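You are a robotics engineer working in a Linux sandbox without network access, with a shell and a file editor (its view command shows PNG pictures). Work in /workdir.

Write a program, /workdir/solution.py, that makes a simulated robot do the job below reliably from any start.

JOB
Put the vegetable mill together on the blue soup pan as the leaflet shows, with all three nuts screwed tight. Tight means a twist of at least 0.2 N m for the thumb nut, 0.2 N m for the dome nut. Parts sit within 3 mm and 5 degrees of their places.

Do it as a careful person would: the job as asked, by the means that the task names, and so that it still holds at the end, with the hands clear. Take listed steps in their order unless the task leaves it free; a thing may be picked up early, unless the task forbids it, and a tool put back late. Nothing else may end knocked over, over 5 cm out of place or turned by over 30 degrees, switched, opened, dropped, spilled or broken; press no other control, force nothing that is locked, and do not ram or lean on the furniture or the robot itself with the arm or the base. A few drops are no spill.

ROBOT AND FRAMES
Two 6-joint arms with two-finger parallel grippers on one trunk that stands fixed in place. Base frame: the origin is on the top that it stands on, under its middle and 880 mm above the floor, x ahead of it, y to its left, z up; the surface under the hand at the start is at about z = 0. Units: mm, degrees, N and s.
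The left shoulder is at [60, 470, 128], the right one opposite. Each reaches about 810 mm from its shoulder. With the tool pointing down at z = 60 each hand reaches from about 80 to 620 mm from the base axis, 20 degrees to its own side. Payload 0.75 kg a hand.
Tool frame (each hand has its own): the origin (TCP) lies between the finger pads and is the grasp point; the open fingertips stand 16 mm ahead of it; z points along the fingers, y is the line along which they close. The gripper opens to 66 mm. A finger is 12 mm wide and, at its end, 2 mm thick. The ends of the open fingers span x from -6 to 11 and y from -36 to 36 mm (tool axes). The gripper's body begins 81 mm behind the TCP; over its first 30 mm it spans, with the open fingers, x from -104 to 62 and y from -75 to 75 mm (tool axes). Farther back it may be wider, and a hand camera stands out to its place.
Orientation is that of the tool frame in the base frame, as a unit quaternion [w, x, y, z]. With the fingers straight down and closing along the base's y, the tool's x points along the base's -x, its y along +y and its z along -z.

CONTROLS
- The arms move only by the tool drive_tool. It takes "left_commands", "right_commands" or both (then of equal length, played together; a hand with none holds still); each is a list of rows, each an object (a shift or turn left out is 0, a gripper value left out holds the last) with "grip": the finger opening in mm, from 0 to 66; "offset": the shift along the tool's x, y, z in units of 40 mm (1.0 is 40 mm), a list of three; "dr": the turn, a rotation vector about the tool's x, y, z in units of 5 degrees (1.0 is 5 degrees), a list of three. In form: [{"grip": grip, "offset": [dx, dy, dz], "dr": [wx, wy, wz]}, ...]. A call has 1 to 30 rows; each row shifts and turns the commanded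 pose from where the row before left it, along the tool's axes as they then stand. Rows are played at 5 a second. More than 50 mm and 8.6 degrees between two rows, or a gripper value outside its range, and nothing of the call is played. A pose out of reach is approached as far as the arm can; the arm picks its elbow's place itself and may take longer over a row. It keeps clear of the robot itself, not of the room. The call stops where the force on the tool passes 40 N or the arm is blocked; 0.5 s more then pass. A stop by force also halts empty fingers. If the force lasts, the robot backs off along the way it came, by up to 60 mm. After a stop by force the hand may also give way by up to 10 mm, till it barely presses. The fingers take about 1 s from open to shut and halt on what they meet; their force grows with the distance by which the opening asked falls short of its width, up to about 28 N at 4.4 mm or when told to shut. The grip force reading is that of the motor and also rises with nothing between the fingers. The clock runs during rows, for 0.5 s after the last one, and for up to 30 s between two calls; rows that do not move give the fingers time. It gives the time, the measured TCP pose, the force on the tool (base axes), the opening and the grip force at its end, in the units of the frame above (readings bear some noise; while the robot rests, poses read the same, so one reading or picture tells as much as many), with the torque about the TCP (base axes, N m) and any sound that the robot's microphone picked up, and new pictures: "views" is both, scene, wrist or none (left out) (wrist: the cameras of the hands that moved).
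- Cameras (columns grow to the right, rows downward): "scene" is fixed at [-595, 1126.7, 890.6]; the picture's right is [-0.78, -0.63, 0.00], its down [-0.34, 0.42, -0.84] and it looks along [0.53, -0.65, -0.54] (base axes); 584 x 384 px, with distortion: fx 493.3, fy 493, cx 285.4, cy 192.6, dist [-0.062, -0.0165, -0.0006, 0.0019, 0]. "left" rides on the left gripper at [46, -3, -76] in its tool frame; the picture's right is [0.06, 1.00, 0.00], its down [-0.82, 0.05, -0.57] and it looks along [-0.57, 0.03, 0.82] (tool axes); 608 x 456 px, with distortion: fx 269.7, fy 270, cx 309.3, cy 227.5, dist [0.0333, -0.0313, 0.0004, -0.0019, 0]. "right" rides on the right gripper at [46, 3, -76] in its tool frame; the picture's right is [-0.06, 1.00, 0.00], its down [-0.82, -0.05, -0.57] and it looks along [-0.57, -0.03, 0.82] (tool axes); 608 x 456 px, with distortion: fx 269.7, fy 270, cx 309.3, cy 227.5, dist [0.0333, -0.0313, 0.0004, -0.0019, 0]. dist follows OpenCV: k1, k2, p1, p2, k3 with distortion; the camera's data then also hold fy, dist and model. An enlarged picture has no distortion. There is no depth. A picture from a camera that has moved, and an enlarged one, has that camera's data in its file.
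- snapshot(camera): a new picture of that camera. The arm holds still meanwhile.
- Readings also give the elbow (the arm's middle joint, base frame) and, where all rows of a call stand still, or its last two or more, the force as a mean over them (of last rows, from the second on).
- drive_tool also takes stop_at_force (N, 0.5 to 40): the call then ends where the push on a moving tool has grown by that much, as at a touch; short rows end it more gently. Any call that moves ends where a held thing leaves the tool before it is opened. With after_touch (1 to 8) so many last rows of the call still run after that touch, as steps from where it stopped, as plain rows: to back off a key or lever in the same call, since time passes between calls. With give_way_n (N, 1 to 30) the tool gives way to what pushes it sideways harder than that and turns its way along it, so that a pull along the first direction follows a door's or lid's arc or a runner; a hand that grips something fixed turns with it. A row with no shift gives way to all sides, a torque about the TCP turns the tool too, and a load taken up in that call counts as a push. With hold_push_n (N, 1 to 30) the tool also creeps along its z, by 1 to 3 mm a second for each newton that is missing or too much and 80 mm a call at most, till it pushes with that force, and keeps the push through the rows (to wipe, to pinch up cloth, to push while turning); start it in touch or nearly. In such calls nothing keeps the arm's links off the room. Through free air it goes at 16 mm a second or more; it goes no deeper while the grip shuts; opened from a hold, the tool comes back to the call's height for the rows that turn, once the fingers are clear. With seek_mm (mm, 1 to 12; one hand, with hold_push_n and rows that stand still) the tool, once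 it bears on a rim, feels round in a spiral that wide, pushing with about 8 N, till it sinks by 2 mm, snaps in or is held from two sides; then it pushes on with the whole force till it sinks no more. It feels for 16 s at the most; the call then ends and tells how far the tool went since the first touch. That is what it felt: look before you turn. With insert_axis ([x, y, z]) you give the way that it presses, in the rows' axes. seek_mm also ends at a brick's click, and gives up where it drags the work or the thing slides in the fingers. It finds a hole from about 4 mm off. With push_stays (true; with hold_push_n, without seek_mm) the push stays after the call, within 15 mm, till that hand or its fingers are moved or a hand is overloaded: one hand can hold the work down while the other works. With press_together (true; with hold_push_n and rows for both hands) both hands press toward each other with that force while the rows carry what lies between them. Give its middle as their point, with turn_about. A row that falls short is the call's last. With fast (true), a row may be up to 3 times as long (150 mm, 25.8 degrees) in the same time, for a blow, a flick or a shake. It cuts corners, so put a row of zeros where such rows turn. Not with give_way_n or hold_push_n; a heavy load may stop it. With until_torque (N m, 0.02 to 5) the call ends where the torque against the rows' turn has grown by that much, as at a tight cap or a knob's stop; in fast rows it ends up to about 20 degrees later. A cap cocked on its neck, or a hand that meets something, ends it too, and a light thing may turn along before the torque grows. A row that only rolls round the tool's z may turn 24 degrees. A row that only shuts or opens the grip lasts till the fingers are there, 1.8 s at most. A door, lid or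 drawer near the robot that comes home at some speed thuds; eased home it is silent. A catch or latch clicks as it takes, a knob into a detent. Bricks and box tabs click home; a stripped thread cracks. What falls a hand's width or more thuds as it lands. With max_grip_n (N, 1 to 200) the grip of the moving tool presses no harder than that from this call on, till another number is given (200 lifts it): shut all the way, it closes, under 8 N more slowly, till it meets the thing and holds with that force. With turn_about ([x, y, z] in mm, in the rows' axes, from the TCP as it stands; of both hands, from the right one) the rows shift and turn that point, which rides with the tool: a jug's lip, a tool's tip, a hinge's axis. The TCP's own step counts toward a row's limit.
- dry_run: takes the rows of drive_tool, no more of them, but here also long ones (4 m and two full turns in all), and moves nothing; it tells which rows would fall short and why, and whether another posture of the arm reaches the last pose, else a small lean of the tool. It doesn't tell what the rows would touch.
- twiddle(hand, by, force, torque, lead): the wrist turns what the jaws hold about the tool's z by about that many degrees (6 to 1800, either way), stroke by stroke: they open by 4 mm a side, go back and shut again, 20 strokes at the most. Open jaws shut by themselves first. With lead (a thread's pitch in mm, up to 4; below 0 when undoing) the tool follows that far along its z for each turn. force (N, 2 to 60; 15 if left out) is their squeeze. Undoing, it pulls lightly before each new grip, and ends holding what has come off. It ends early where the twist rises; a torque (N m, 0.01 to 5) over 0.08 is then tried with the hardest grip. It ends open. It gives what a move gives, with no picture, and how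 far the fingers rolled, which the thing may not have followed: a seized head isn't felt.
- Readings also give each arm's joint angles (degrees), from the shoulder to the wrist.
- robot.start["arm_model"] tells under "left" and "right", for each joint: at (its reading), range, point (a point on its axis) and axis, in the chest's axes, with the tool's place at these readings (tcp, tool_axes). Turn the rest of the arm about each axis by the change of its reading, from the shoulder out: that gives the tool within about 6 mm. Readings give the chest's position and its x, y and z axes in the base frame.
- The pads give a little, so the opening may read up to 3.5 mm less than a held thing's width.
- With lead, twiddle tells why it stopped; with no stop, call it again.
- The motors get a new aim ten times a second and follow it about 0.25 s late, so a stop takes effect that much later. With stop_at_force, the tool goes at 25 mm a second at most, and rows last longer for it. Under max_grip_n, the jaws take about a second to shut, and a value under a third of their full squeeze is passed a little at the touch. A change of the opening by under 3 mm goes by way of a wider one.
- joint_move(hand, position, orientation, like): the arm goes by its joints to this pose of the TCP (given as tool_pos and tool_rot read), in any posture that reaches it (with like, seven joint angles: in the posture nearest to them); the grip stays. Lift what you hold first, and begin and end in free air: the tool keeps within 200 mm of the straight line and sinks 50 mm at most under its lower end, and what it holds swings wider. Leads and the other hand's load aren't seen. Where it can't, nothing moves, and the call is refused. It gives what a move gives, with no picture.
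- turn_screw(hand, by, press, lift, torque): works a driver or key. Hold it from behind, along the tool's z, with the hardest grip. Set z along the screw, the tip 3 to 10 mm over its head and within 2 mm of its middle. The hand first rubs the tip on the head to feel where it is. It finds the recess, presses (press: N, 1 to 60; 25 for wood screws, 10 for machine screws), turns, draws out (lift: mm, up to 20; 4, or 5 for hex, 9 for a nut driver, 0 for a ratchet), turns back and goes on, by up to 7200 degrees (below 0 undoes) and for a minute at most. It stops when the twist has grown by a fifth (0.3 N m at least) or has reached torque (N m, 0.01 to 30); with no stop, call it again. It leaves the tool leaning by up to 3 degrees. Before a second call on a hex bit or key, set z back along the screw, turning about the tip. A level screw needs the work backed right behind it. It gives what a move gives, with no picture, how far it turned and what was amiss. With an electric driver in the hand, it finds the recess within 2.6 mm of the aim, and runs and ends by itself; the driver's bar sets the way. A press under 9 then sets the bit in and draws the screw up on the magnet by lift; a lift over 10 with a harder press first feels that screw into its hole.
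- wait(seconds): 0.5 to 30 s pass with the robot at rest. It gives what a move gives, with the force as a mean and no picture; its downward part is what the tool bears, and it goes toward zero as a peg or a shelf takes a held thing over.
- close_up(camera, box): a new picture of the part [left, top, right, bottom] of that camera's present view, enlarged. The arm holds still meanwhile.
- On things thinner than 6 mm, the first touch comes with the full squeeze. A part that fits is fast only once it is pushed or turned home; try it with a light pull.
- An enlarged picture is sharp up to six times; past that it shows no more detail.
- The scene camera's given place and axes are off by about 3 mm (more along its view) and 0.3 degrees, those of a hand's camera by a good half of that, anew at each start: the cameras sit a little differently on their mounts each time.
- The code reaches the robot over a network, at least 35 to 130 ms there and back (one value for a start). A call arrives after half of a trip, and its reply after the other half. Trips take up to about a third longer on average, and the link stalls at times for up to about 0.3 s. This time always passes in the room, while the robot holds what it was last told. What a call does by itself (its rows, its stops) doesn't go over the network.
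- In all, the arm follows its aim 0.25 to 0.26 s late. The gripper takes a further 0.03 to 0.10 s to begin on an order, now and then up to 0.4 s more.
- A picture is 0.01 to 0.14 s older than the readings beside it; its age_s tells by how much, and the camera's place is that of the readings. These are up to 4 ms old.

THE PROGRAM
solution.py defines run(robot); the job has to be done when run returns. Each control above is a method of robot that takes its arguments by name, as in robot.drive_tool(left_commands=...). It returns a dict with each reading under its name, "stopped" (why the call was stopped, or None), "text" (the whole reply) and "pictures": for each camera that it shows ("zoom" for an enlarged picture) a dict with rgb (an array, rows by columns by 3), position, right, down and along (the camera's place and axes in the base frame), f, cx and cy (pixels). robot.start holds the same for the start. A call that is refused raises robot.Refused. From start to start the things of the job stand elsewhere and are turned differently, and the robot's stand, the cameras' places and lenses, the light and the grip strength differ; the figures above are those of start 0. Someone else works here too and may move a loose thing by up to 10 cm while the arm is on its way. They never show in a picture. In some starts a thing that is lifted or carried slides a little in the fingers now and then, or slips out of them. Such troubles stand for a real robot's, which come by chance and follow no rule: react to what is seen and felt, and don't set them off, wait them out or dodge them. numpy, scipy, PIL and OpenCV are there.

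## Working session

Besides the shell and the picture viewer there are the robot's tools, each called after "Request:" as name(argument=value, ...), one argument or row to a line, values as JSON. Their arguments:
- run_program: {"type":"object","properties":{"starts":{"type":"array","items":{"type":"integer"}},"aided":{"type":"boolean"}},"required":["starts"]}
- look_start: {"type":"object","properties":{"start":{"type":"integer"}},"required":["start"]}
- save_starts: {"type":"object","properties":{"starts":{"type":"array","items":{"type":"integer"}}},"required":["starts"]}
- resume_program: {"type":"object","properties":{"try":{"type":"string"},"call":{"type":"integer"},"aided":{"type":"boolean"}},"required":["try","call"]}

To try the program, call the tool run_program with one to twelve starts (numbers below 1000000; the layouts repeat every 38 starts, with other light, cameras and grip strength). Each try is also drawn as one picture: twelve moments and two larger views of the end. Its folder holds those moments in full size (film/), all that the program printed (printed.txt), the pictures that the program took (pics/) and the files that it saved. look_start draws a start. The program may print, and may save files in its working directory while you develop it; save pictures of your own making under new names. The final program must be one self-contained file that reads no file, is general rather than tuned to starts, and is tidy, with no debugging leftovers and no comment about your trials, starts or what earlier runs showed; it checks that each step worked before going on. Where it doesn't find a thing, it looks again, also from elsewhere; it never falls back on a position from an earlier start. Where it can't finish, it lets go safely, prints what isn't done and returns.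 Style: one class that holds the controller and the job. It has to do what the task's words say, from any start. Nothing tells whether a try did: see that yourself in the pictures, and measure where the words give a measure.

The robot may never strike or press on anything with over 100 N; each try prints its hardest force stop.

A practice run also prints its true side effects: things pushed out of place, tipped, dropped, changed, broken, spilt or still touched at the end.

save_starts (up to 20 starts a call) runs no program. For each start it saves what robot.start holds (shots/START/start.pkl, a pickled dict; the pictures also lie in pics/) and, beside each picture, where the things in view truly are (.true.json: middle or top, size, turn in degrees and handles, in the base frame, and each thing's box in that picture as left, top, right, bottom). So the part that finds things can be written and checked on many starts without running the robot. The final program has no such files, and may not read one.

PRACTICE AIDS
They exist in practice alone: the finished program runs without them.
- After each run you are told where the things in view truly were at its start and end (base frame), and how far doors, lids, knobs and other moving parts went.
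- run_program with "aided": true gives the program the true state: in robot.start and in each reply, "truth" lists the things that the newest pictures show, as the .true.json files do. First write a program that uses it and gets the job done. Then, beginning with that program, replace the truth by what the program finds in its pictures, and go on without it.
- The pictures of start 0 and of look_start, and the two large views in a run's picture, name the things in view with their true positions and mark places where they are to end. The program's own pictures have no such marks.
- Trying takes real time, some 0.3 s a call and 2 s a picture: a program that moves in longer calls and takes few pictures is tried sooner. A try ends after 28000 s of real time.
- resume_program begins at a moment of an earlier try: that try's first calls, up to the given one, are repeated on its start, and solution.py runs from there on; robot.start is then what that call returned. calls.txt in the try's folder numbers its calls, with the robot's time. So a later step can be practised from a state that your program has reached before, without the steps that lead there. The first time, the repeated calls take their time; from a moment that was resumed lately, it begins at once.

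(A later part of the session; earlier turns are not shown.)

```bash
cd /workdir && cat src/c_vision.py src/c2_parts.py
```

```text
# ---------------------------------------------------------------- pictures

def camera_pose(picture):
    u, _, v = np.linalg.svd(np.array([picture['right'], picture['down'], picture['along']], float).T)
    return frame(picture['position'], u @ v)


def view_of(picture, hand, opening):
    """A picture with its lens, made ready for finding edges."""
    rgb = picture['rgb'].astype(np.float32)
    return SimpleNamespace(
        hand=hand, rgb=rgb, size=np.array(rgb.shape[1::-1]), smooth=cv2.GaussianBlur(np.sqrt(rgb + 12) * 22, (0, 0), .7),
        focal=np.array([picture['f'], picture.get('fy', picture['f'])]), centre=np.array([picture['cx'], picture['cy']]),
        lens=picture.get('dist', np.zeros(5)), fingers=fingers(opening), fields={}, colours=None, fits={})


def pixels(view, points):
    """Where points, given in the camera's axes, lie in the picture."""
    depth = np.maximum(points[..., 2], 1)
    x, y = points[..., 0] / depth, points[..., 1] / depth
    square, (k1, k2, p1, p2, k3) = np.minimum(x * x + y * y, 2.4), view.lens
    gain = 1 + square * (k1 + square * (k2 + square * k3))
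    return view.centre + view.focal * np.stack([x * gain + 2 * p1 * x * y + p2 * (square + 2 * x * x),
                                                y * gain + 2 * p2 * x * y + p1 * (square + 2 * y * y)], -1)


def in_picture(view, points):
    spots = pixels(view, points)
    return (points[..., 2] > 20) & (spots > 4).all(-1) & (spots < view.size - 5).all(-1)


def edge_field(view, blur):
    """The direction of the picture's edges, as a blurred field of doubled angles."""
    if blur not in view.fields:
        gx, gy = cv2.Sobel(view.smooth, -1, 1, 0, scale=1 / 8), cv2.Sobel(view.smooth, -1, 0, 1, scale=1 / 8)
        xx, yy, xy = (gx * gx).sum(2), (gy * gy).sum(2), (gx * gy).sum(2)
        view.fields[blur] = cv2.GaussianBlur(np.dstack([xx - yy, 2 * xy]) / (xx + yy + 100)[..., None], (0, 0), blur)
    return view.fields[blur]


def edges_across(view, spots, normals, reach, count=5):
    """Offsets and strengths (0 to 1) of the strongest edges along each normal."""
    offsets = np.arange(-reach - 2, reach + 2.1, .5)
    profile = 0
    for aside in (-1.5, 0, 1.5):
        grid = ((spots + aside * normals[:, ::-1] * [-1, 1])[:, None] + offsets[:, None] * normals[:, None]).astype('f4')
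        profile += cv2.remap(view.smooth, grid, None, cv2.INTER_CUBIC, borderMode=cv2.BORDER_REPLICATE) / 3
    slope = norm(profile[:, 2:] - profile[:, :-2], axis=2)
    a, b, c = slope[:, :-2], slope[:, 1:-1], slope[:, 2:]
    peaks = np.where((b > a) & (b >= c), b * b / (b * b + 64), 0)
    places = offsets[2:-2] + .25 * (a - c) / np.minimum(a - 2 * b + c, -1e-6)
    best = np.argsort(-peaks, 1)[:, :count]
    return np.take_along_axis(places, best, 1), np.take_along_axis(peaks, best, 1)


def fit_outline(view, pose, covariance, outline, rng):
    """Lay a thing's outline on the picture's edges, from its expected pose in the camera's axes.

    The search runs over steps in units of the prior: at random first, then by weighted least squares. It gives
    the share of the outline that lies on edges, and what the picture tells of the pose in information form."""
    values, vectors = np.linalg.eigh(covariance)
    unit = vectors * np.sqrt(np.maximum(values, 1e-12))

    def sampled(guess, most):
        there = pose @ step(unit @ guess)
        samples = outline(there)
        samples = samples[rng.permutation(len(samples))[:most]]
        if len(samples) < 10:
            return None
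        points, spots = samples[:, :3], pixels(view, carry(there, samples[:, :3]))
        flow = np.stack([(pixels(view, carry(there, points + .05 * axis)) - spots) / .05 for axis in np.eye(3)], -1)
        normals = np.einsum('nij,nj->ni', flow, samples[:, 3:])[:, ::-1] * [1, -1]
        normals /= norm(normals, axis=1, keepdims=True) + 1e-9
        flow = np.concatenate([flow, np.cross(points[:, None], flow)], 2) @ unit
        return SimpleNamespace(spots=spots, normals=normals, across=np.einsum('ni,nij->nj', normals, flow),
                               slack=np.hypot(.6, .2 * view.focal[0] / carry(there, points)[:, 2]), guess=guess)

    def scatter(count, size):
        return rng.normal(size=(count, 6)) @ np.linalg.cholesky(inv(4 * np.eye(6) + 4 * motion / size ** 2)).T

    def climb(guesses, score, sizes):
        for size in sizes:
            best = guesses[np.argsort(.01 * (guesses ** 2).sum(1) - score(guesses, size))[:30]]
            guesses = np.vstack([best, best[rng.integers(0, 30, 450)] + scatter(450, 1.3 * size)])
        return guesses[0]

    def on_field(guesses, size):
        spots = np.rint(s.spots + (guesses @ s.across.T)[..., None] * s.normals).astype(int).clip(0, view.size - 1)
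        doubled = np.c_[s.normals[:, 0] ** 2 - s.normals[:, 1] ** 2, 2 * s.normals.prod(1)]
        return (edge_field(view, size)[spots[..., 1], spots[..., 0]] * doubled).sum(2).mean(1) * 2 * size

    def on_edges(guesses, size):
        grid = np.arange(-reach - 3, reach + 3.1, .25)
        table = (strengths[..., None] * np.exp(-((offsets[..., None] - grid) / size) ** 2 / 2)).max(1)
        cells = np.rint(((guesses - s.guess) @ s.across.T - grid[0]) * 4).astype(int).clip(0, len(grid) - 1)
        return table[np.arange(len(table)), cells].mean(1)

    if not (s := sampled(np.zeros(6), 220)):
        return None
    motion = 2 * s.across.T @ s.across / len(s.spots)
    width = np.sqrt(np.trace(motion))
    guesses = np.vstack([s.guess, 1.2 * rng.normal(size=(int(np.clip(200 * width, 1200, 5000)), 6))])
    if width > 4:
        sizes = [size for size in (8, 6, 6, 4, 4, 3, 3, 2, 2) if size < max(width / 1.5, 2.1)]
        if not (s := sampled(climb(guesses, on_field, sizes), 220)):
            return None
        guesses = np.vstack([s.guess, s.guess + scatter(1200, 6)])
    reach = int(np.clip(2.5 * width, 4, 9) + s.slack.mean())
    offsets, strengths = edges_across(view, s.spots, s.normals, reach)
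    if not (s := sampled(climb(guesses, on_edges, s.slack.mean() * np.array([2, 1.6, 1.3, 1, 1, 1])), 1000)):
        return None
    offsets, strengths = edges_across(view, s.spots, s.normals, int(3 * s.slack.mean() + 2), 4)
    guess = change = s.guess * 0
    for _ in range(8):
        guess = guess + 1.3 * change
        misses = offsets - (s.across @ guess)[:, None]
        hits = strengths * np.exp(-(misses / s.slack[:, None]) ** 2 / 2)
        weights = hits / (hits.sum(1, keepdims=True) + .15) / s.slack[:, None] ** 2 * min(2, 6 / np.sqrt(len(hits)))
        information, pull = (s.across.T * weights.sum(1)) @ s.across, s.across.T @ (weights * misses).sum(1)
        change = np.linalg.solve(information + np.eye(6), pull - s.guess - guess)
    guess, back = s.guess + guess, inv(unit)
    return SimpleNamespace(information=back.T @ information @ back, vector=back.T @ (pull + information @ guess),
                           quality=hits.max(1).mean(), count=len(hits), surprise=norm(guess), width=width)


def colour_maps(view, mask):
    """How far each pixel is of each colour, from -1 to 1, and 0 where the fingers hide the view."""
    red, green, blue = np.log(cv2.GaussianBlur(view.rgb, (0, 0), 1) + 8).transpose(2, 0, 1)
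    light = np.log(view.rgb.mean(2) + 8)
    grain = np.sqrt(cv2.GaussianBlur((light - cv2.GaussianBlur(light, (0, 0), 2)) ** 2, (0, 0), 2.5))
    cool = (.28 - red + blue) / .16
    brown = red - 1.3 * green
    wood = np.median(brown[(cool < 0) & (mask > 0)]) if ((cool < 0) & (mask > 0)).any() else 0
    maps = {'red': (red - green - .7 * (green - blue) - .2) / .15,
            'blue': cv2.dilate((blue - red - .04) / .16, np.ones((5, 5))),
            'grey': np.minimum(np.minimum(cool, (red - blue + .35) / .1), (green - 4.4) / .2),
            'black': np.minimum(cool + .5, (5.05 - red) / .25), 'brown': (brown - wood - .08) / .08,
            'brass': (green - blue - .5 * (red - green) - .42) / .15, 'dotted': (grain - .05) / .03}
    return {'any': mask, **{name: np.clip(values, -1, 1) * mask for name, values in maps.items()}}


def dots(xs, ys, z):
    return np.array([(x, y, z) for x in np.atleast_1d(xs) for y in np.atleast_1d(ys)], float)


def circle(radius, z, count=16, **more):
    return ring(radius, z, count, **more)[:, :3]


def looks(turns, agrees, *cues, period=360, size=20, rest=(.5, .5)):
    """How a thing is told by colour. Each cue names a colour, points that have it and points that do not; the
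    worst cue has to reach agrees. rest says by how much (mm, degrees) it may be off lying flat on what bears it."""
    return SimpleNamespace(yaws=np.arange(turns) * period / turns, agrees=agrees, cues=cues, period=period, size=size,
                           rest=rest)


def blade(radius, z, count=16):
    return circle(radius, z, count, span=(-95, -355), rise=20)


LOOKS = {
    'disc': looks(1, .6, ('grey', circle(53, 3), circle(68, 3)), ('dotted', circle(36, 3), ()), size=55, rest=(3, 3)),
    'pan': looks(30, .45, ('blue', circle(85, 85, 24), circle(70, 85)), ('grey', circle(72, 85), circle(102, 85)),
                 *[('blue', dots(s * 109, (-14, 0, 14), 69), dots(s * 105, (-38, 38), 69)) for s in BOTH],
                 period=180, size=85),
    'bowl': looks(60, .45, ('grey', circle(89, 64), np.vstack([circle(108, 70, 6, span=(a, a + 140)) for a in (20, 200)])),
                  ('grey', dots((-116, 116), (-7, 7), 74), dots((-116, 116), (-25, 25), 74)),
                  ('red', dots(0, (-175, -160, -145, -130, -120), 72), dots((-24, 24), (-170, -130), 72)), size=95),
    'bar': looks(45, .5, ('red', dots(range(-90, 91, 20), 0, 8), dots(range(-90, 91, 30), (-22, 22), 8)),
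                 *[('red', dots(s * 116, (-6, 6), 8), dots(s * 132, (-6, 6), 8)) for s in BOTH],
                 period=180, size=60, rest=(10, 2)),
    'board': looks(45, .25, *[('brown', *(dots(range(-120, 121, 30), s * y, 9) for y in (116, 137))) for s in BOTH],
                   ('brown', *(dots((-x, x), range(-110, 111, 44), 9) for x in (128, 149))),
                   period=180, size=125, rest=(.3, .2)),
    'paddle': looks(36, .45, ('grey', blade(48, 4), blade(65, 4)), ('dotted', (), blade(36, 4, 8)),
                    ('grey', np.r_[dots(-10, (-30, -45), 4), dots((30, 45), 10, 24)], circle(40, 12, 4, span=(-70, -20))),
                    size=50, rest=(3, 5)),
    'leaflet': looks(72, .45, *[('grey', inside @ PAGE.T, outside @ PAGE.T) for inside, outside in (
        (dots(range(-198, 0, 22), 14, 0), dots(range(-198, 0, 22), -14, 0)),
        (dots(-199, range(15, 200, 30), 0), dots(-226, range(15, 200, 30), 0)),
        (dots(-199, (15, 30), 0), dots(-226, (5, 20), 0)),
        (dots(range(-180, 0, 40), (70, 140), 0), dots(range(-180, 0, 40), -45, 0)))], size=60, rest=(1, .5)),
    'crank': looks(36, .7, ('grey', dots((10, 20, 30, 40), (-4, 4), 10), dots((0, 15, 30, 45), (-20, 20), 8)),
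                   ('grey', dots((-8, 48), (-4, 4), 10), np.r_[dots(-22, (-4, 4), 8), dots(KNOB, 0, 30), dots(KNOB, 0, 46)]),
                   size=25, rest=(1, 2)),
    'dome': looks(1, .75, ('red', circle(6, 18, 6), ()), ('red', (), circle(23, 10, 12))),
    'spring': looks(1, .65, ('brass', np.vstack([circle(4, z, 4) for z in (12, 22, 32)]), circle(24, 20, 12))),
    'nut 1': looks(1, .8, ('black', circle(8, 15, 6), ()), ('black', (), circle(22, 10, 12))),
}
LOOKS['nut 2'] = LOOKS['nut 1']


def proposals(view, eye, look, height):
    """The poses, standing at that height, at which the picture's colours suit the look best."""
    cell = 3 if look.size < 80 else 5
    half, rim = 460 // cell, 2 + int(max(norm(p[:2]) for cue in look.cues for p in (*cue[1], *cue[2])) / cell)
    axis = np.arange(-half - rim, half + rim + 1) * cell
    ground = np.stack(np.meshgrid(axis + eye[0, 3], axis + eye[1, 3], [0.], indexing='ij'), -1)[:, :, 0]
    levels, layers = {}, {}

    def layer(colour, z):
        if z not in levels:
            points = carry(inv(eye), ground + [0, 0, z])
            near = (points[..., 2] > 20) & (norm(points, axis=2) < min(680, 1.9 * (eye[2, 3] - z)))
            levels[z] = np.where(near[..., None], pixels(view, points), -9).astype('f4')
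        if (colour, z) not in layers:
            layers[colour, z] = cv2.remap(view.colours[colour], levels[z], None, cv2.INTER_LINEAR)
        return layers[colour, z]

    def mean(colour, points, yaw):
        total = np.zeros((2 * half + 1,) * 2, 'f4')
        for x, y, z in carry(upright(yaw=yaw), points):
            i, j = rim + round(x / cell), rim + round(y / cell)
            total += layer(colour, height + 6 * round(z / 6))[i:i + 2 * half + 1, j:j + 2 * half + 1]
        return total / len(points)

    found = []
    for yaw in look.yaws:
        cues = np.array([np.mean([sign * mean(colour, points, yaw) for sign, points in zip(BOTH, sets) if len(points)], 0)
                         for colour, *sets in look.cues])
        score = cv2.GaussianBlur((cues.min(0) + cues.mean(0)) / 2, (0, 0), .7)
        for i, j in np.argwhere((score == cv2.dilate(score, np.ones((9, 9)))) & (cues.min(0) > .12) & (score > .2)):
            found.append((score[i, j], *ground[rim + i, rim + j, :2], yaw))
    kept = []
    for score, x, y, yaw in sorted(found, reverse=True):
        if all(np.hypot(x - u, y - v) > look.size or abs(wrapped(yaw - w, look.period)) > 50 for _, u, v, w in kept):
            kept.append((score, x, y, yaw))
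    return [(score, upright(x, y, height, yaw)) for score, x, y, yaw in kept[:20]]


# ---------------------------------------------------------------- the leaflet's steps, grasps and surroundings

def pinches(height, x=0, yaws=range(0, 360, 15), cost=0):
    """Grasps with the fingertips at this point of a part, from above or leaning, each with its cost."""
    return [(cost + abs(lean) / 20, frame((x, 0, height + abs(lean) / 9), rz(rad(yaw)) @ ry(rad(lean))) @ backed(DOWN, 9))
            for yaw in yaws for lean in (0, 15, -15, 30, -30)]


def on_wall(radius, z, slope, costs):
    """Grasps of a round wall of that slope; costs tells where around it."""
    return [(cost, upright(yaw=angle) @ frame((radius, 0, z), ry(rad(slope)) @ rz(side * np.pi / 2)) @ DOWN)
            for angle, cost in costs.items() for side in BOTH]


def plumb(hand, point, roll):
    """The tool pointing down at a point, with its last joint at that angle."""
    return upright(*point, deg(np.arctan2(*(point - SHOULDER[hand])[1::-1])) - roll) @ DOWN


def part(on, height, grasps, width, opening, entry, period=15, rest=0, places=(0,), play=(3, 5, 5)):
    """A step of the leaflet. The part's seats lie on another part, at that height and every period degrees round.
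    It begins to engage at entry above them and slides down to rest; play (mm, tilt, yaw) is how far off it may sit."""
    return SimpleNamespace(on=on, seats=[upright(x, 0, height, yaw) for x in places for yaw in range(0, 360, period)],
                           grasps=grasps, width=width, opening=opening, entry=entry, rest=rest,
                           play=(*play[:2], max(play[2], 8 * (period == 15))))


BOWL_SIDES = {-65: 0, -115: 0, -45: 2, -135: 2, 90: 4, 70: 5, 110: 5, 45: 7, 135: 7}
PARTS = {
    'bowl': part('pan', 73, on_wall(86.4, 52.8, 30.4, BOWL_SIDES), 2.5, 30, 14, period=180, play=(4, 3, 4)),
    'disc': part('bowl', 3, pinches(12), 21, 40, 10, play=(3, 3, 0)),
    'paddle': part('disc', 5, pinches(61), 10, 36, 14),
    'spring': part('paddle', 25, pinches(28), 18, 40, 75, play=(4, 8, 0)),
    'bar': part('bowl', 74, pinches(8.5, yaws=(0, 180)), 25, 46, 34, period=180),
    **{name: part('bowl', 82, pinches(12.5), 25, 44, 12, rest=7, places=(STUD, -STUD), play=(3, 12, 0)) for name in NUTS},
    'crank': part('paddle', 77.5, pinches(10, 17, (0, 180)) + pinches(33, KNOB, cost=8), 20.5, 42, 23, period=360, play=(3, 11, 15)),
    'dome': part('paddle', 88.5, pinches(12.5), 25, 44, 12, rest=7, play=(3, 12, 0)),
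}
BESIDE_HUB = pinches(8.5, 50, (0, 180)) + pinches(8.5, -50, (0, 180))
# The tool reaching in from the side, with a finger on either side of the crank's knob; from the paddle's foot.
STRADDLES = [((skew / 15) ** 2 + (12 - dip) / 8,
              frame((KNOB, 0, 114), rz(rad(180 + skew)) @ ry(rad(dip - 90))) @ backed(DOWN, 5) @ upright(yaw=180))
             for skew in (0, 12, -12, 24, -24) for dip in (12, 4)]
STROKE = 160

# Things to keep clear of: the robot's own mast and arm bases and, from the board's middle, the room that is left
# to the appliances behind it and at the counter's end.
ROBOT = np.vstack([circle(48, z) for z in (10, 35, 60)] + [circle(30, z, 10) for z in (85, 110)]
                  + [circle(20, z, 8, x=-.33 * (z - 85)) for z in range(130, 560, 25)]
                  + [circle(100, z, 24) + (*shoulder[:2], 0) for shoulder in SHOULDER.values() for z in (10, 60)])
APPLIANCES = np.vstack([dots(185, range(-500, 800, 25), z) for z in (20, 50, 80, 110)]
                       + [dots((215, 255), range(-20, 190, 20), z) for z in (140, 170, 200, 225)]
                       + [dots(range(-20, 140, 25), 835, z) for z in range(60, 340, 30)])
ALL_WAYS = np.array([way / norm(way) for way in np.array(list(np.ndindex(3, 3, 3))) - 1. if way.any()])


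def within_reach(hand, tool):
    wrist = to_wrist(hand, tool)
    return frame(wrist * (min(1, 603 / norm(wrist)) - 1)) @ tool


def clearance(hand, tool, blocks, cloud, keen=1):
    """The room between an arm and a cloud of points. Room at the fingers counts keen times."""
    near = carry(inv(tool), cloud[norm(cloud - tool[:3, 3], axis=1) < 330])
    rooms = [(near @ block[:, :3].T - block[:, 3]).max(1).min(initial=99) * (keen if i < 2 else 1)
             for i, block in enumerate(blocks)]
    elbow, high = elbow_at(hand, inverse(hand, tool)), cloud[cloud[:, 2] > 100]
    for end, radius in ((backed(tool, HAND_LENGTH)[:3, 3], 36), (SHOULDER[hand], 45)):
        along = np.clip((high - elbow) @ (end - elbow) / norm(end - elbow) ** 2, 0, 1)
        rooms.append(norm(high - elbow - np.outer(along, end - elbow), axis=1).min() - radius)
    return min(rooms)


def way_round(start, finish, free, draw):
    """A chain of postures from start to finish, found by growing trees of free ways from both toward drawn ones."""
    def grow(tree, target):
        way = min(tree, key=lambda way: norm((way[-1] - target) * LEVERS))
        tree.append(way + list(takewhile(free, through([way[-1], target], 20)))[-1:])
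        return tree[-1]

    trees = [[start]], [[finish]]
    for turn in range(400):
        one = grow(trees[turn % 2], draw())
        other = grow(trees[1 - turn % 2], one[-1])
        if np.allclose(one[-1], other[-1]):
            rest, chain = through((one + other[::-1])[::1 - 2 * (turn % 2)], 40), [start]
            while rest:
                far = next((i for i in range(len(rest) - 1, 0, -1) if all(map(free, through([chain[-1], rest[i]], 20)))), 0)
                chain, rest = chain + [rest[far]], rest[far + 1:]
            return chain
    return None


def cheapest(options):
    return min(options, key=lambda option: option[0])
```

```bash
cd /workdir && cat src/d_control.py src/e_looking.py
```

```text
# ---------------------------------------------------------------- the robot

# An arm's unknown errors: joint zeros, the place and tilt of its base, sag under its weight, play that changes
# as it moves, and the place and tilt of its camera.
PLAY = rad([.08, .1, .1, .15, .15, .15])
ARM_ERRORS = np.r_[[.04] * 6, [6] * 3, [.004] * 3, [.008] * 4, PLAY, [1.7] * 3, [.003] * 3]
USUAL_SAG = rad([0, .15, .5, .2])
FITS, FITS_WELL = .45, .6


class Mill:
    """The controller and the job. Whatever goes wrong in a step raises RuntimeError, and the step is tried anew."""

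    def __init__(self, robot):
        self.robot, self.rng = robot, np.random.default_rng(0)
        self.things, self.last_seen, self.done, self.setbacks, self.pan_home = {}, {}, [], 0, None
        sizes = {**{hand: len(ARM_ERRORS) for hand in SHOULDER}, **{name: 6 for name in SHAPES}}
        self.slots = dict(zip(sizes, np.split(np.arange(sum(sizes.values())), np.cumsum(list(sizes.values())))))
        self.state = np.zeros(sum(sizes.values()))
        self.covariance = np.zeros((len(self.state),) * 2)
        self.arms = {}
        for hand in SHOULDER:
            tool, slots, picture = read_pose(robot.start, hand), self.slots[hand], robot.start['pictures'][hand]
            self.arms[hand] = SimpleNamespace(
                command=tool, joints=inverse(hand, tool), lag=np.zeros(6), in_step=True, parked=False, way_out=0,
                wide=66, views=0, view=view_of(picture, hand, 66), mount=inv(tool) @ camera_pose(picture))
            self.state[slots[12:16]], self.covariance[slots, slots] = USUAL_SAG, ARM_ERRORS ** 2
        self.take_readings(robot.start)

    # ------------------------------------------------------------ driving the soft joints

    def call(self, control, **arguments):
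        try:
            reply = getattr(self.robot, control)(**arguments)
        except self.robot.Refused as refusal:
            raise RuntimeError(f'{control} was refused') from refusal
        if 'left_tool_pos' in reply:
            self.take_readings(reply)
        return reply

    def take_readings(self, reply):
        for hand, arm in self.arms.items():
            tool = read_pose(reply, hand)
            self.note_joints(hand, inverse(hand, tool))
            force, torque = np.array(reply[hand + '_contact_force']), np.array(reply[hand + '_torque'])
            wrench = np.r_[force / 1000, torque - np.cross(tool[:3, 2] * HAND_LENGTH, force / 1000)]
            arm.felt_lag = np.clip(-jacobian(hand, arm.joints).T @ wrench / JOINT_STIFFNESS, -JOINT_STICTION, JOINT_STICTION)
            arm.opening, arm.twist = reply[hand + '_opening'], -torque @ tool[:3, 2]

    def drive(self, hand, rows, **options):
        """Play rows. Tells whether the stop that was asked for came; any other stop is a trouble."""
        arm = self.arms[hand]
        for first in range(0, len(rows), 30):
            reply = self.call('drive_tool', **{hand + '_commands': rows[first:first + 30]}, **options)
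            if reply['stopped'] or 'out of reach' in reply['text']:
                arm.command, arm.lag, arm.in_step = forward(hand, arm.joints), arm.felt_lag, False
                if 'torque grew' in str(reply['stopped']):
                    return True
                raise RuntimeError(reply['stopped'] or f'the {hand} hand fell short')
        return False

    def command(self, hand, path, **options):
        """Lead the commanded pose through these postures, keeping book of how far each joint trails it."""
        arm, rows = self.arms[hand], []
        before, start = arm.joints, inverse(hand, arm.command)
        last, lag = start, arm.lag
        for joints in np.clip(path, JOINT_MIN, JOINT_MAX):
            whole = gap(arm.command, forward(hand, joints))
            count = int(np.ceil(max(1e-6, norm(whole[:3]) / 44, deg(norm(whole[3:])) / 7.5)))
            for posture in np.linspace(last, joints, count + 1)[1:]:
                change, arm.command = gap(arm.command, forward(hand, posture)), forward(hand, posture)
                rows.append({'offset': (change[:3] / 40).tolist(), 'dr': (deg(change[3:]) / 5).tolist()})
            lag, last = np.clip(lag + joints - last, -JOINT_STICTION, JOINT_STICTION), joints
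        self.drive(hand, rows, **options)
        stuck = np.clip(arm.lag + last - start - (arm.joints - before), -JOINT_STICTION, JOINT_STICTION)
        arm.lag = np.where(np.abs(arm.joints - before) > rad(.3), lag, stuck)

    def follow(self, hand, path, **options):
        """Make the joints themselves pass these postures: the command runs ahead of them by sag and stiction."""
        arm, commands = self.arms[hand], []
        lag, aim = arm.lag, arm.joints
        sag = inverse(hand, arm.command) - aim - lag
        for joints in path:
            way = np.sign(joints - aim) * (np.abs(joints - aim) > rad(.04))
            lag = np.where(way, way * np.maximum(lag * way, .85 * JOINT_STICTION), lag)
            aim = np.where(way, joints, aim)
            commands.append(aim + sag + lag)
        arm.parked = False
        self.command(hand, commands, **options)

    def glide(self, hand, tool, pace=12, **options):
        """Go straight to a true pose of the tool."""
        start = forward(hand, self.arms[hand].joints)
        change = gap(start, within_reach(hand, self.reading_for(hand, tool)))
        count = int(max(1, np.ceil(norm(change[:3]) / pace), np.ceil(deg(norm(change[3:])) / 4)))
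        path = [inverse(hand, start @ step(change * share)) for share in np.linspace(0, 1, count + 1)[1:]]
        if np.abs(np.diff([self.arms[hand].joints, *path], axis=0)).max() > 1:
            raise RuntimeError(f'the {hand} wrist would flip')
        self.follow(hand, path, **options)

    def settle(self, hand, tool, within=.7):
        for _ in range(4):
            now = self.tool(hand)
            miss = now[:3, 3] - tool[:3, 3]
            if norm(miss[:2]) < within and abs(miss[2]) < 1.5 * within and deg(norm(gap(now, tool)[3:])) < .8 * within:
                break
            self.glide(hand, tool)

    def nudge(self, hand, shift):
        """Shift the command alone: in touch, this presses or eases."""
        joints = inverse(hand, self.arms[hand].command)
        self.command(hand, [joints + np.linalg.solve(jacobian(hand, joints), np.r_[shift, 0, 0, 0])])

    def roll(self, hand, angle, pace=22, rest=0, **options):
        """Turn the last joint alone by that many degrees; clockwise, seen from the wrist, above 0."""
        arm, count = self.arms[hand], max(1, int(np.ceil(abs(angle) / pace)))
        arm.command = arm.command @ upright(yaw=angle)
        arm.lag = np.r_[arm.lag[:5], np.sign(angle) * JOINT_STICTION[5]]
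        return self.drive(hand, [{'dr': [0, 0, float(angle / count / 5)]}] * count + [{}] * rest, **options)

    def wrist_angle(self, hand):
        return deg(inverse(hand, self.arms[hand].command)[5])

    def grip(self, hand, opening):
        self.drive(hand, [{'grip': opening}, {}])

    def bring_in_step(self, hand):
        """After a stop the commanded pose is known only roughly; a move by the joints sets it anew."""
        arm = self.arms[hand]
        if not arm.in_step:
            turn = np.roll(Rotation.from_matrix(arm.command[:3, :3]).as_quat(), 1)
            self.call('joint_move', hand=hand, position=arm.command[:3, 3].tolist(), orientation=turn.tolist())
            arm.lag, arm.in_step = arm.felt_lag, True

    # ------------------------------------------------------------ where everything is

    def note_joints(self, hand, joints):
        """A moving arm forgets its play."""
        arm, slots = self.arms[hand], self.slots[hand][16:22]
        way = np.abs(joints - arm.joints).sum()
        kept = np.exp(-way / .6 - min(.08, 8 * way))
        self.state[slots] *= kept
        self.covariance[slots] *= kept
        self.covariance[:, slots] *= kept
        self.covariance[slots, slots] += (1 - kept ** 2) * PLAY ** 2
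        arm.joints, arm.levers = joints, jacobian(hand, joints)[2, 1:5]

    def tool(self, hand, joints=None, state=None):
        """The true pose of the tool at a reading of the joints."""
        arm, errors = self.arms[hand], (self.state if state is None else state)[self.slots[hand]]
        levers = arm.levers if joints is None else jacobian(hand, joints)[2, 1:5]
        joints = (arm.joints if joints is None else joints) + errors[:6] + errors[16:22]
        joints[1:5] -= errors[12:16] * levers / [500, 300, 200, 200]
        return frame(SHOULDER[hand]) @ step(errors[6:12]) @ frame(-SHOULDER[hand]) @ forward(hand, joints)

    def reading_for(self, hand, tool):
        reading = tool
        for _ in range(5):
            reading = reading @ inv(self.tool(hand, inverse(hand, reading))) @ tool
        return reading

    def eye(self, hand, state=None):
        state = self.state if state is None else state
        return self.tool(hand, state=state) @ self.arms[hand].mount @ step(state[self.slots[hand][22:]])

    def pose(self, name, state=None):
        state = self.state if state is None else state
        if name is None:
            return np.eye(4)
        if name in SHOULDER:
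            return self.tool(name, state=state)
        thing = self.things[name]
        return self.pose(thing.on, state) @ thing.pose @ step(state[self.slots[name]])

    def pose_in(self, base, name):
        return inv(self.pose(base)) @ self.pose(name)

    def bearers(self, name):
        """The thing, what it rides on, and so on."""
        return [] if name is None else [name] if name in SHOULDER else [name] + self.bearers(self.things[name].on)

    def holder(self, name):
        return self.things[name].on if name in self.things and self.things[name].on in SHOULDER else None

    def put(self, name, on, pose, doubt):
        """Enter a thing anew, at this pose in the base frame, as riding on a part, on a hand or on nothing."""
        slots = self.slots[name]
        self.things[name] = SimpleNamespace(on=on, pose=inv(self.pose(on)) @ pose)
        self.state[slots] = self.covariance[slots] = self.covariance[:, slots] = 0
        self.loosen(name, doubt)

    def loosen(self, name, doubt):
        self.covariance[self.slots[name], self.slots[name]] += doubt ** 2

    def moved(self, name, change):
        """Note that a thing was moved by this change, given in the base frame."""
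        thing = self.things[name]
        base = self.pose(thing.on)
        self.things[name] = SimpleNamespace(on=thing.on, pose=inv(base) @ change @ base @ thing.pose)

    def forget(self, name):
        self.last_seen[name] = self.pose(name)[:3, 3]
        del self.things[name]

    def beliefs(self):
        return self.state.copy(), self.covariance.copy(), dict(self.things)

    def believe(self, beliefs):
        self.state, self.covariance, self.things = map(copy.copy, beliefs)

    def sighting(self, hand, name):
        """The thing's pose in the camera's axes, and how that changes with the filter's state."""
        def seen(state):
            return inv(self.eye(hand, state)) @ self.pose(name, state)
        pose, slopes = seen(self.state), np.zeros((6, len(self.state)))
        for slot in np.unique(np.concatenate([self.slots[each] for each in self.bearers(name) + [hand]])):
            change = inv(pose) @ seen(self.state + 1e-5 * (np.arange(len(self.state)) == slot))
            slopes[:, slot] = 1e5 * np.r_[change[:3, 3], change[2, 1], change[0, 2], change[1, 0]]
        return pose, slopes

    def learn(self, slopes, information, vector):
        shared = self.covariance @ slopes.T
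        gain = shared @ inv(np.eye(6) + information @ slopes @ shared)
        self.state = self.state + gain @ vector
        covariance = self.covariance - gain @ information @ shared.T
        self.covariance = (covariance + covariance.T) / 2

    # ------------------------------------------------------------ looking

    def picture(self, hand, at=None, times=3):
        """A view of that hand's camera; with a point, an enlarged one around it."""
        arm = self.arms[hand]
        if at is None:
            picture = self.call('snapshot', camera=hand)['pictures'][hand]
        else:
            half = arm.view.size / 2 / times
            middle = np.clip(pixels(arm.view, carry(inv(self.eye(hand)), at)), half, arm.view.size - half)
            corners = np.r_[middle - half, middle + half].astype(int).tolist()
            picture = self.call('close_up', camera=hand, box=corners)['pictures']['zoom']
        self.note_joints(hand, inverse(hand, camera_pose(picture) @ inv(arm.mount)))
        view = view_of(picture, hand, arm.opening)
        if at is None:
            arm.view = view
        return view

    def outline(self, view, name):
        """A function that gives the visible part of a thing's outline for its pose in the camera's axes."""
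        hand, model = view.hand, SHAPES.get(name, view.fingers)
        others = [(inv(self.pose(other)) @ self.eye(hand) if hand in self.bearers(other) else None,
                   self.pose_in(other, name), SHAPES.get(other, view.fingers))
                  for other in [*self.things, hand] if other != name]

        def visible(pose):
            eye = inv(pose)[:3, 3]
            samples = np.vstack([model.edges] + [flanks(eye, *tube) for tube in model.tubes])
            samples = samples[in_picture(view, carry(pose, samples[:, :3]))]
            if name != hand:
                samples = samples[~hidden(samples[:, :3], eye, model)]
            for camera, relative, other in others:
                relative = relative if camera is None else camera @ pose
                samples = samples[~hidden(carry(relative, samples[:, :3]), carry(relative, eye), other)]
            return samples
        return visible

    def in_sight(self, view, name):
        return len(self.outline(view, name)(inv(self.eye(view.hand)) @ self.pose(name)))

    def fit(self, view, name, least=10):
        """Fit a thing's outline and learn from it if it fits. Gives the share of the outline that does."""
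        scatter = np.diag(spread(.12, .12, .05, .1) ** 2)
        before = self.beliefs()
        for last in (False, True):
            pose, slopes = self.sighting(view.hand, name)
            fit = fit_outline(view, pose, slopes @ self.covariance @ slopes.T + scatter, self.outline(view, name), self.rng)
            quality = fit.quality if fit and fit.count >= least and fit.surprise < 5 else 0
            if quality < FITS:
                self.believe(before)
                break
            final = last or fit.width < 6
            share = inv(np.eye(6) + fit.information @ scatter) * (1 if final else .02)
            self.learn(slopes, share @ fit.information, share @ fit.vector)
            if final:
                break
        view.fits[name] = quality
        return quality

    def track(self, view, name):
        """Fit a thing that may have shifted, ever more loosely until it fits well."""
        before, best = self.beliefs(), (0, 0, None)
        for slack in (0, 1, 3):
            self.loosen(name, slack * spread(2, 1.5, 2, 3))
            quality = self.fit(view, name)
            best = max(best, (quality - .04 * slack, quality, self.beliefs()), key=lambda entry: entry[0])
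            self.believe(before)
            if quality >= FITS_WELL:
                break
        if best[1] >= FITS:
            self.believe(best[2])
        view.fits[name] = best[1]
        return best[1] >= FITS

    def look(self, hand, *names, closely=None):
        """Take a picture and learn from all that it shows. Gives those of the named things that it does not show."""
        view = self.picture(hand)
        counts = {name: self.in_sight(view, name) for name in self.things if name in names or name not in self.covered()}
        found = {}
        for name in sorted(counts, key=lambda name: -counts[name] * (1 if name in names else 2)):
            if name in names:
                found[name] = self.track(view, name)
            elif counts[name] >= 25:
                self.fit(view, name, 25)
        for name, count in counts.items():
            if self.is_loose(name) and view.fits.get(name, 1) < FITS and count > len(SHAPES[name].edges) / 3:
                found[name] = self.spot(view, name)
        if closely is not None:
            view = self.picture(hand, closely, 2.2)
            for name in names:
                found[name] = self.track(view, name) or found.get(name)
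        return [name for name in names if not found.get(name)]

    def is_loose(self, name):
        return self.things[name].on is None and all(thing.on != name for thing in self.things.values())

    def covered(self):
        return [name for name, cover in (('disc', 'paddle'), ('spring', 'bar')) if cover in self.done]

    def in_colour(self, view):
        if view.colours is None:
            view.colours = colour_maps(view, self.clear_of_fingers(view))
        return view

    def agreement(self, view, name):
        """How well the colours suit a thing where it is thought to be: its worst cue, from -1 to 1."""
        eye, colours, cues = self.eye(view.hand), self.in_colour(view).colours, []
        for colour, *sets in LOOKS[name].cues:
            means = []
            for sign, points in ((sign, carry(self.pose(name), each)) for sign, each in zip(BOTH, sets) if len(each)):
                shown = in_picture(view, carry(inv(eye), points)) & ~self.screened(points, eye[:3, 3], [name, 'board'])
                columns, rows = np.rint(pixels(view, carry(inv(eye), points[shown]))).astype(int).T
                weight = colours['any'][rows, columns].sum()
                means.append(sign * colours[colour][rows, columns].sum() / max(weight, .6 * len(points)))
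            cues.append(np.mean(means))
        return min(cues)

    def clear_of_fingers(self, view):
        """The picture's mask: 1 where the fingers leave the view free."""
        rows, columns = np.mgrid[0:view.size[1]:4, 0:view.size[0]:4]
        matrix = np.r_[np.c_[np.diag(view.focal), view.centre], [[0, 0, 1]]]
        rays = cv2.undistortPoints(np.c_[columns.ravel(), rows.ravel()].astype('f4')[:, None], matrix, np.array(view.lens))
        mount = self.arms[view.hand].mount
        free = ~hidden(carry(mount, 200 * np.c_[rays[:, 0], np.ones(rows.size)]), mount[:3, 3], view.fingers)
        return cv2.resize(cv2.erode(free.reshape(rows.shape).astype('f4'), np.ones((3, 3))), tuple(view.size))

    def screened(self, points, eye, but=()):
        """Which points other things hide from the eye."""
        result = np.zeros(len(points), bool)
        for name in self.things:
            if name not in but:
                inward = inv(self.pose(name))
                result |= hidden(carry(inward, points), carry(inward, eye), SHAPES[name])
        return result

    def footing(self, point):
        """The height of what bears a thing at this point, and the doubt about that."""
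        if 'board' not in self.things:
            return 4.5, 5
        outside = (np.abs(carry(inv(self.pose('board')), point)[:2]) - [137.5, 125]).max()
        return (4.5, 5) if abs(outside) < 12 else (0, 0) if outside > 0 else (9, 0)

    def on_counter(self, points):
        """Which points lie in the work area, between the counter's edge and the appliances behind the board."""
        back = self.pose('board')[0, 3] + 145 if 'board' in self.things else 520
        return (points[..., 0] > -50) & (points[..., 0] < back) & (np.abs(points[..., 1] - 170) < 640)

    def spot(self, view, name, height=None):
        """Search a view for a thing by its colours and prove it by its outline."""
        hand, look, eye = view.hand, LOOKS[name], self.eye(view.hand)
        middle = np.array([0, 0, SHAPES[name].cloud[:, 2].mean() * (name != 'leaflet')])
        floor = height if height is not None else 0 if look.size >= 60 and name != 'bar' else 5
        twins = [self.pose(other)[:3, 3] for other in self.things if other != name and LOOKS[other] is look]
        options = [(score, pose) for score, pose in proposals(self.in_colour(view), eye, look, floor)
                   if self.on_counter(pose[:3, 3])
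                   and all(norm(pose[:2, 3] - point[:2]) > 20 for point in twins)
                   and (look.size >= 60 or not self.screened(carry(pose, [middle + (0, 0, 4)]), eye[:3, 3], [name])[0])]
        before, best, close_up = self.beliefs(), (0, None), None
        for score, pose in options[:3]:
            if look.size < 30 and close_up is None:
                close_up = self.picture(hand, carry(pose, middle + (30 * (name == 'crank'), 0, 0)), 3 + (name != 'crank'))
            self.anchor(hand, name, pose, middle, floor == 5)
            quality = self.fit(close_up or view, name, 25 if name == 'leaflet' else len(SHAPES[name].edges) / 3.5)
            agreement = self.agreement(view, name)
            if quality >= .5 and agreement + quality - FITS_WELL >= look.agrees and quality + agreement / 3 > best[0]:
                best = quality + agreement / 3, self.beliefs()
            elif quality >= FITS_WELL:
                self.last_seen[name] = pose[:3, 3]
            self.believe(before)
        if best[1]:
            self.believe(best[1])
            view.fits[name] = best[0]
        return best[1] is not None

    def anchor(self, hand, name, pose, middle, stand):
        """Tie a thing to the line of sight on which it was spotted. It is entered anew if it was not expected there."""
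        look, eye = LOOKS[name], self.eye(hand)[:3, 3]
        height, doubt = self.footing(pose[:3, 3]) if stand else (pose[2, 3], 0)
        sight = carry(pose, middle) - eye
        pose = frame(sight * (height - pose[2, 3]) / sight[2]) @ pose
        for anew in (name not in self.things, True):
            if anew:
                self.put(name, self.things[name].on if name in self.things else None, pose,
                         spread(60, np.hypot(look.rest[0], doubt), look.rest[1], 30))
            known = self.pose(name)
            yaw = wrapped(yaw_of(pose) - yaw_of(known), look.period) if len(look.yaws) > 1 else 0
            across = np.eye(3) - np.outer(sight, sight) / (sight @ sight)
            lever = np.c_[known[:3, :3], known[:3, :3] @ np.cross(np.eye(3), middle).T]
            information = lever.T @ across @ lever / (2.5 + look.size / 25) ** 2
            information[5, 5] += (len(look.yaws) > 1) / rad(look.period / len(look.yaws) / 2 + 2) ** 2
            miss = np.r_[(pose[:3, 3] - known[:3, 3]) @ known[:3, :3], 0, 0, rad(yaw)]
            slopes = self.sighting(hand, name)[1]
            doubts = slopes @ self.covariance @ slopes.T
            if anew or miss @ information @ inv(np.eye(6) + doubts @ information) @ miss < 16:
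                return self.learn(slopes, information, information @ miss)

    def vague(self, hand, name):
        """Whether the camera knows too little of where to expect a thing to trust its outline alone."""
        slopes = self.sighting(hand, name)[1][:3]
        return np.trace(slopes @ self.covariance @ slopes.T) > 15 ** 2

    def survey(self, hand, wanted):
        """Take a picture, tie the arm to the known things in it, then spot the wanted ones."""
        arm, view = self.arms[hand], self.picture(hand)
        for name in [name for name in LOOKS if name in self.things and name not in self.covered()]:
            if not self.holder(name) and self.in_sight(view, name) >= 25:
                vague = self.vague(hand, name)
                if (vague or self.fit(view, name, 25) < FITS) and self.is_loose(name) and not (vague and name in NUTS):
                    self.spot(view, name)
        for name in [name for name in LOOKS if name in wanted and name not in self.things]:
            if name == 'board' and not arm.views and max(view.fits.values(), default=0) < FITS:
                continue
            if name not in NUTS or not any(self.vague(hand, nut) for nut in NUTS if nut in self.things):
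                self.spot(view, name)
        arm.views += max(view.fits.values(), default=0) >= FITS_WELL
```

```bash
cd /workdir && cat src/f_planning.py
```

```text
    # ------------------------------------------------------------ keeping clear

    def load(self, hand):
        return next((name for name, thing in self.things.items() if thing.on == hand), None)

    def cloud(self, name):
        return carry(self.pose(name), SHAPES[name].cloud)

    def obstacles(self, *but):
        """Points on everything that stands on the counter."""
        clouds = [ROBOT] + [self.cloud(name) for name in self.things if name not in but and not self.holder(name)]
        return np.vstack(clouds + ([APPLIANCES + self.pose('board')[:3, 3]] if 'board' in self.things else []))

    def arm_cloud(self, hand):
        tool, load = self.tool(hand), self.load(hand)
        chain = [backed(tool, 110)[:3, 3], backed(tool, HAND_LENGTH)[:3, 3], elbow_at(hand, self.arms[hand].joints)]
        links = [np.linspace(a, b, 10)[:, None] + 35 * ALL_WAYS for a, b in zip(chain, chain[1:])]
        body = [dots((-25, 25), range(-75, 76, 25), -95), dots(range(-104, 65, 21), (-14, 14), -85),
                *(dots(0, (-40, 40), z) for z in range(-70, 20, 20))]
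        return np.vstack([*np.vstack(links), carry(tool, np.vstack(body)), *([self.cloud(load)] if load else [])])

    def gauge(self, hand):
        """A function that gives the free room round an arm and its load at a posture, and where the tool is then."""
        load, blocks = self.load(hand), gripper(self.arms[hand].opening)
        cloud = np.vstack([self.obstacles(), self.arm_cloud(OTHER[hand])])
        lowest = np.r_[dots(0, (-35, 35), 16), dots((-104, 64), (-30, 30), -81), dots((-60, 60), (-60, 60), -220)]
        if load:
            points, ways = carry(self.pose_in(hand, load), SHAPES[load].cloud), ALL_WAYS @ self.pose_in(hand, load)[:3, :3].T
            blocks, lowest = blocks + [np.c_[ways, (points @ ways.T).max(0)]], np.r_[lowest, points]

        def room(joints):
            tool = self.tool(hand, joints)
            return min(clearance(hand, tool, blocks, cloud), carry(tool, lowest)[:, 2].min() - 20), tool[:3, 3]
        return room

    def route(self, hand, goal):
        """Postures that lead to a true pose of the tool: over what is in the way, by as little as is safe, or round it."""
        start, finish = self.arms[hand].joints, inverse(hand, within_reach(hand, self.reading_for(hand, goal)))
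        room = self.gauge(hand)
        ends = [room(start), room(finish)]

        def free(joints):
            spare, place = room(joints)
            return spare >= min(margin, *(least - 4 + .15 * norm(place - end) for least, end in ends))

        def nearby():
            joints = np.clip((start, finish)[self.rng.integers(2)] + self.rng.normal(size=6) * .3, JOINT_MIN, JOINT_MAX)
            return np.clip(raised(hand, joints, self.rng.uniform(100, 400)), JOINT_MIN + .1, JOINT_MAX - .1)

        for margin in (25 + 3 * self.setbacks, 15):
            for height in (0, *np.arange(min(end[2] for _, end in ends) + 25, 430, 25)):
                postures = [start, raised(hand, start, height), raised(hand, finish, height), finish]
                if all(map(free, through(postures, 20)[::-1])):
                    return postures
            if postures := way_round(start, finish, free, nearby):
                return postures
        raise RuntimeError(f'the {hand} hand has no free way')

    def travel(self, hand, goal):
        if not self.arms[OTHER[hand]].parked:
            self.park(OTHER[hand])
        self.withdraw(hand)
        self.follow(hand, through(self.route(hand, goal), 30 if self.load(hand) else 40))

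    def park(self, hand):
        self.withdraw(hand)
        self.follow(hand, through(self.route(hand, frame(SHOULDER[hand] * (3, .85, 2.55)) @ DOWN), 40))
        self.arms[hand].parked = True

    def withdraw(self, hand):
        """Leave the work the way the hand came in: upward with a part, else backward with open fingers."""
        arm = self.arms[hand]
        if arm.way_out and self.load(hand):
            self.glide(hand, lifted(self.tool(hand), arm.way_out), 8)
        elif arm.way_out:
            self.grip(hand, arm.wide)
            self.glide(hand, backed(self.tool(hand), arm.way_out))
        arm.way_out = 0
        self.bring_in_step(hand)

    # ------------------------------------------------------------ searching

    def viewpoint(self, hands, points, weights):
        """The hand and pose from which most of these points can be seen, and how well each."""
        options, cloud = [], self.obstacles()
        safe = 'leaflet' in self.things and all(arm.views >= 3 for arm in self.arms.values())
        for hand in hands:
            arm = self.arms[hand]
            free = np.pad(self.clear_of_fingers(arm.view)[1:-1, 1:-1] > .5, 1).astype(np.uint8)
            free = np.minimum(cv2.distanceTransform(free, cv2.DIST_L2, 3) / 35, 1)
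            for x, y, z, yaw, lean in self.rng.uniform((90, -380, 230 if safe else 320, -180, -10),
                                                       (420, 490, 320, 180, 20), (900, 5)):
                tool = frame((x, y, z), rz(rad(yaw)) @ ry(rad(lean))) @ DOWN
                if strain(hand, tool) < 1:
                    local = carry(inv(tool @ arm.mount), points)
                    columns, rows = pixels(arm.view, local).astype(int).clip(0, arm.view.size - 1).T
                    seen = free[rows, columns] * (local[:, 2] > 20) * np.clip(2.2 - norm(local, axis=1) / 300, 0, 1)
                    effort = 1 + .04 * np.abs(inverse(hand, tool) - arm.joints).sum() + .2 * arm.parked
                    options.append((weights @ seen / effort, effort, hand, tool, seen))
        best = (0, None)
        for most, effort, hand, tool, seen in sorted(options, key=lambda option: -option[0])[:150]:
            if most > best[0] and clearance(hand, tool, gripper(66), cloud) > 35:
                seen = seen * ~self.screened(points, (tool @ self.arms[hand].mount)[:3, 3])
                best = max(best, (weights @ seen / effort, (hand, tool, seen)), key=lambda option: option[0])
        if best[1] is None:
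            raise RuntimeError('there is no place to look from')
        return best[1]

    def view_more(self, points, weights, hands=SHOULDER):
        """Go where most is to be seen. Gives the hand, and lowers the weights of what it sees."""
        hand, tool, seen = self.viewpoint([hand for hand in hands if not self.load(hand)], points, weights)
        self.withdraw(hand)
        self.grip(hand, 66)
        self.travel(hand, tool)
        weights *= 1 - .8 * seen
        return hand

    def find(self, *names, views=14):
        """Look from one place after another until these things are found and both arms know their errors."""
        points = dots(range(-30, 520, 25), range(-460, 800, 25), 22)
        unseen, hinted = np.ones(len(points)), {}
        for _ in range(views):
            wanted = [name for name in names if name not in self.things]
            novices = [hand for hand, arm in self.arms.items() if arm.views < 3]
            if not wanted and not novices:
                return
            hints = {name: self.last_seen[name] for name in wanted if name in self.last_seen}
            hints.update({name: self.pose(name)[:3, 3] for name in self.things if novices and not wanted})
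            for name, place in hints.items():
                if name not in hinted or norm(place - hinted[name]) > 30:
                    hinted[name] = place
                    unseen += 6 * np.exp(-(norm(points[:, :2] - place[:2], axis=1) / 90) ** 2)
            unseen *= self.on_counter(points)
            hand = self.view_more(points, unseen, novices if novices and len(wanted) < 3 else SHOULDER)
            self.survey(hand, LOOKS)

    def need(self, *names):
        self.find(*names)
        for name in names:
            if name not in self.things:
                raise RuntimeError(f'the {name} was not found')

    # ------------------------------------------------------------ choosing hands and grasps

    def effort(self, hand, tools, blocks=(), cloud=None):
        """What it costs a hand to pass these true poses of the tool; infinite where it cannot."""
        if any(norm(to_wrist(hand, tool)) > 625 for tool in tools):
            return np.inf
        error = inv(self.tool(hand, inverse(hand, tools[0]))) @ tools[0]
        cost = max(strain(hand, tool @ error) for tool in tools) + (inverse(hand, tools[0])[5] / 4) ** 2
        if cost < np.inf and blocks:
            room = min(clearance(hand, tool, blocks, cloud, keen=3) for tool in tools)
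            return np.inf if room < 3 else cost + (max(0, 22 - room) / 6) ** 2
        return cost

    def best_way(self, name, seats, grasps, opening, entry, origin=None):
        """The cheapest way to bring a thing, from where it is or from origin, to one of these poses, each given with a
        cost of its own. Gives (cost, hand, grasp, pose)."""
        best, cloud, blocks, costs = (np.inf, None, None, None), self.obstacles(name), gripper(opening), {}
        least = min([bias for bias, _ in seats], default=0)

        def cost(hand, tool, height):
            key = hand, height, (tool.round(2) + 0.).tobytes()
            if key not in costs:
                costs[key] = self.effort(hand, [tool, lifted(tool, height), backed(tool, 22)], blocks, cloud)
            return costs[key]

        if origin is None and self.holder(name):
            starts = [(-least, self.holder(name), self.pose_in(name, self.holder(name)))]
        else:
            origin = self.pose(name) if origin is None else origin
            starts = [(bias - least + self.setbacks * self.rng.random() + cost(hand, origin @ grasp, 18), hand, grasp)
                      for hand in SHOULDER for bias, grasp in grasps]
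        for price, hand, grasp in sorted(starts, key=lambda start: start[0]):
            for bias, seat in seats:
                if price + bias < best[0]:
                    best = cheapest([best, (price + bias + cost(hand, seat @ grasp, entry + 8), hand, grasp, seat)])
        return best

    def turner(self, nut):
        """The cost and the hand for turning a nut that stands at this point."""
        return cheapest([(self.effort(hand, [plumb(hand, nut + (0, 0, z), 0) for z in (22, 34)]), hand)
                         for hand in SHOULDER])

    def knob_hold(self, axle, yaws, cloud):
        """The best way for the second hand to hold the crank at one of these yaws, as (cost, hand, yaw, grasp)."""
        hand, blocks, best = OTHER[self.turner(axle + (0, 0, 95))[1]], gripper(50), (np.inf, None, 0, None)
        for (bias, grasp), yaw in product(STRADDLES, yaws):
            if bias < best[0]:
                tool = upright(*axle, yaw) @ grasp
                best = cheapest([best, (bias + self.effort(hand, [tool, backed(tool, 50)], blocks, cloud), hand, yaw, grasp)])
        return best

    def ease_of(self, bowl):
        """What it would cost to turn the nuts and hold the crank with the bowl in this pose, and to have its
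        handle over the other parts."""
        cost = sum(self.turner(carry(bowl, point))[0] for point in ((STUD, 0, 89), (-STUD, 0, 89), (0, 0, 103)))
        if cost < np.inf:
            cloud = np.vstack([self.obstacles(*PARTS), carry(bowl, SHAPES['bowl'].cloud)])
            cost += self.knob_hold(carry(bowl, (0, 0, 8)), range(0, 360, 15), cloud)[0]
        ways = [norm((self.pose(name)[:3, 3] - carry(bowl, (0, -170, 0)))[:2]) for name in PARTS if name in self.things]
        return cost + sum(max(0, 130 - way) / 30 for way in ways[1:])

    def seats(self, name):
        """The poses in which a part may be put on the mill, each with what it costs later on."""
        seats = [self.pose(PARTS[name].on) @ seat for seat in PARTS[name].seats]
        if name == 'bowl':
            return [(min(self.ease_of(seat), 50), seat) for seat in seats]
        if name == 'paddle':
            yaw = self.knob_hold(seats[0][:3, 3], range(0, 360, 10), self.obstacles('paddle'))[2]
            return [(min(2, abs(wrapped(yaw_of(seat) - yaw)) / 10), seat) for seat in seats]
        taken = [self.pose(nut)[:3, 3] for nut in NUTS if name in NUTS and nut in self.done]
        return [(0, seat) for seat in seats if all(norm(seat[:3, 3] - place) > STUD for place in taken)]

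    def room_at(self, name, poses):
        """How far a thing would be from all others in each of these poses."""
        tree = KDTree(self.obstacles(name))
        return [tree.query(carry(pose, SHAPES[name].cloud))[0].min() for pose in poses]

    def free_places(self, name, hands):
        """Poses in which a part can stand on the counter, each with a cost: it should be near these hands and alone."""
        places = np.array([point for point in dots(range(60, 400, 30), range(-240, 700, 30), 0)
                           if self.footing(point) == (0, 0)])
        rooms = KDTree(self.obstacles(name)[:, :2]).query(places[:, :2])[0]
        costs = (np.maximum(0, 120 - rooms) / 25 + norm(places - self.pose(name)[:3, 3], axis=1) / 300
                 + sum(np.maximum(0, norm(places - SHOULDER[hand], axis=1) - 560) / 25 for hand in hands))
        options = [(costs[i], upright(*places[i], yaw)) for i in [i for i in np.argsort(costs) if rooms[i] > 35][:24]
                   for yaw in range(0, 360, 30)]
        return [option for option, room in zip(options, self.room_at(name, [pose for _, pose in options])) if room > 18]

    def next_move(self, name):
        """How to move a part next, as (hand, grasp, base, pose): onto its seat, or, where one hand can hardly do that,
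        onto a free place on the counter."""
        part, seats = PARTS[name], self.seats(name)
        hold, detour = (part.grasps, part.opening), 50 if name in ('bowl', 'paddle') or self.holder(name) else 4
        cost, hand, grasp, seat = self.best_way(name, seats, *hold, part.entry + part.rest)
        best, places = (cost, hand, grasp, part.on, seat), self.free_places(name, SHOULDER) if cost > detour else []
        for tries in range(30):
            first, hand, grasp, place = self.best_way(name, places, *hold, 10)
            if first + detour + tries >= best[0]:
                break
            second = self.best_way(name, seats, *hold, part.entry + part.rest, place)[0]
            best = cheapest([best, (first + detour + second, hand, grasp, None, place)])
            places = [(bias, other) for bias, other in places if norm(other[:3, 3] - place[:3, 3]) > 1
                      or len(part.seats) < 3 and other is not place]
        if best[1] is None:
            raise RuntimeError(f'no hand can move the {name}')
        return best[1:]
```

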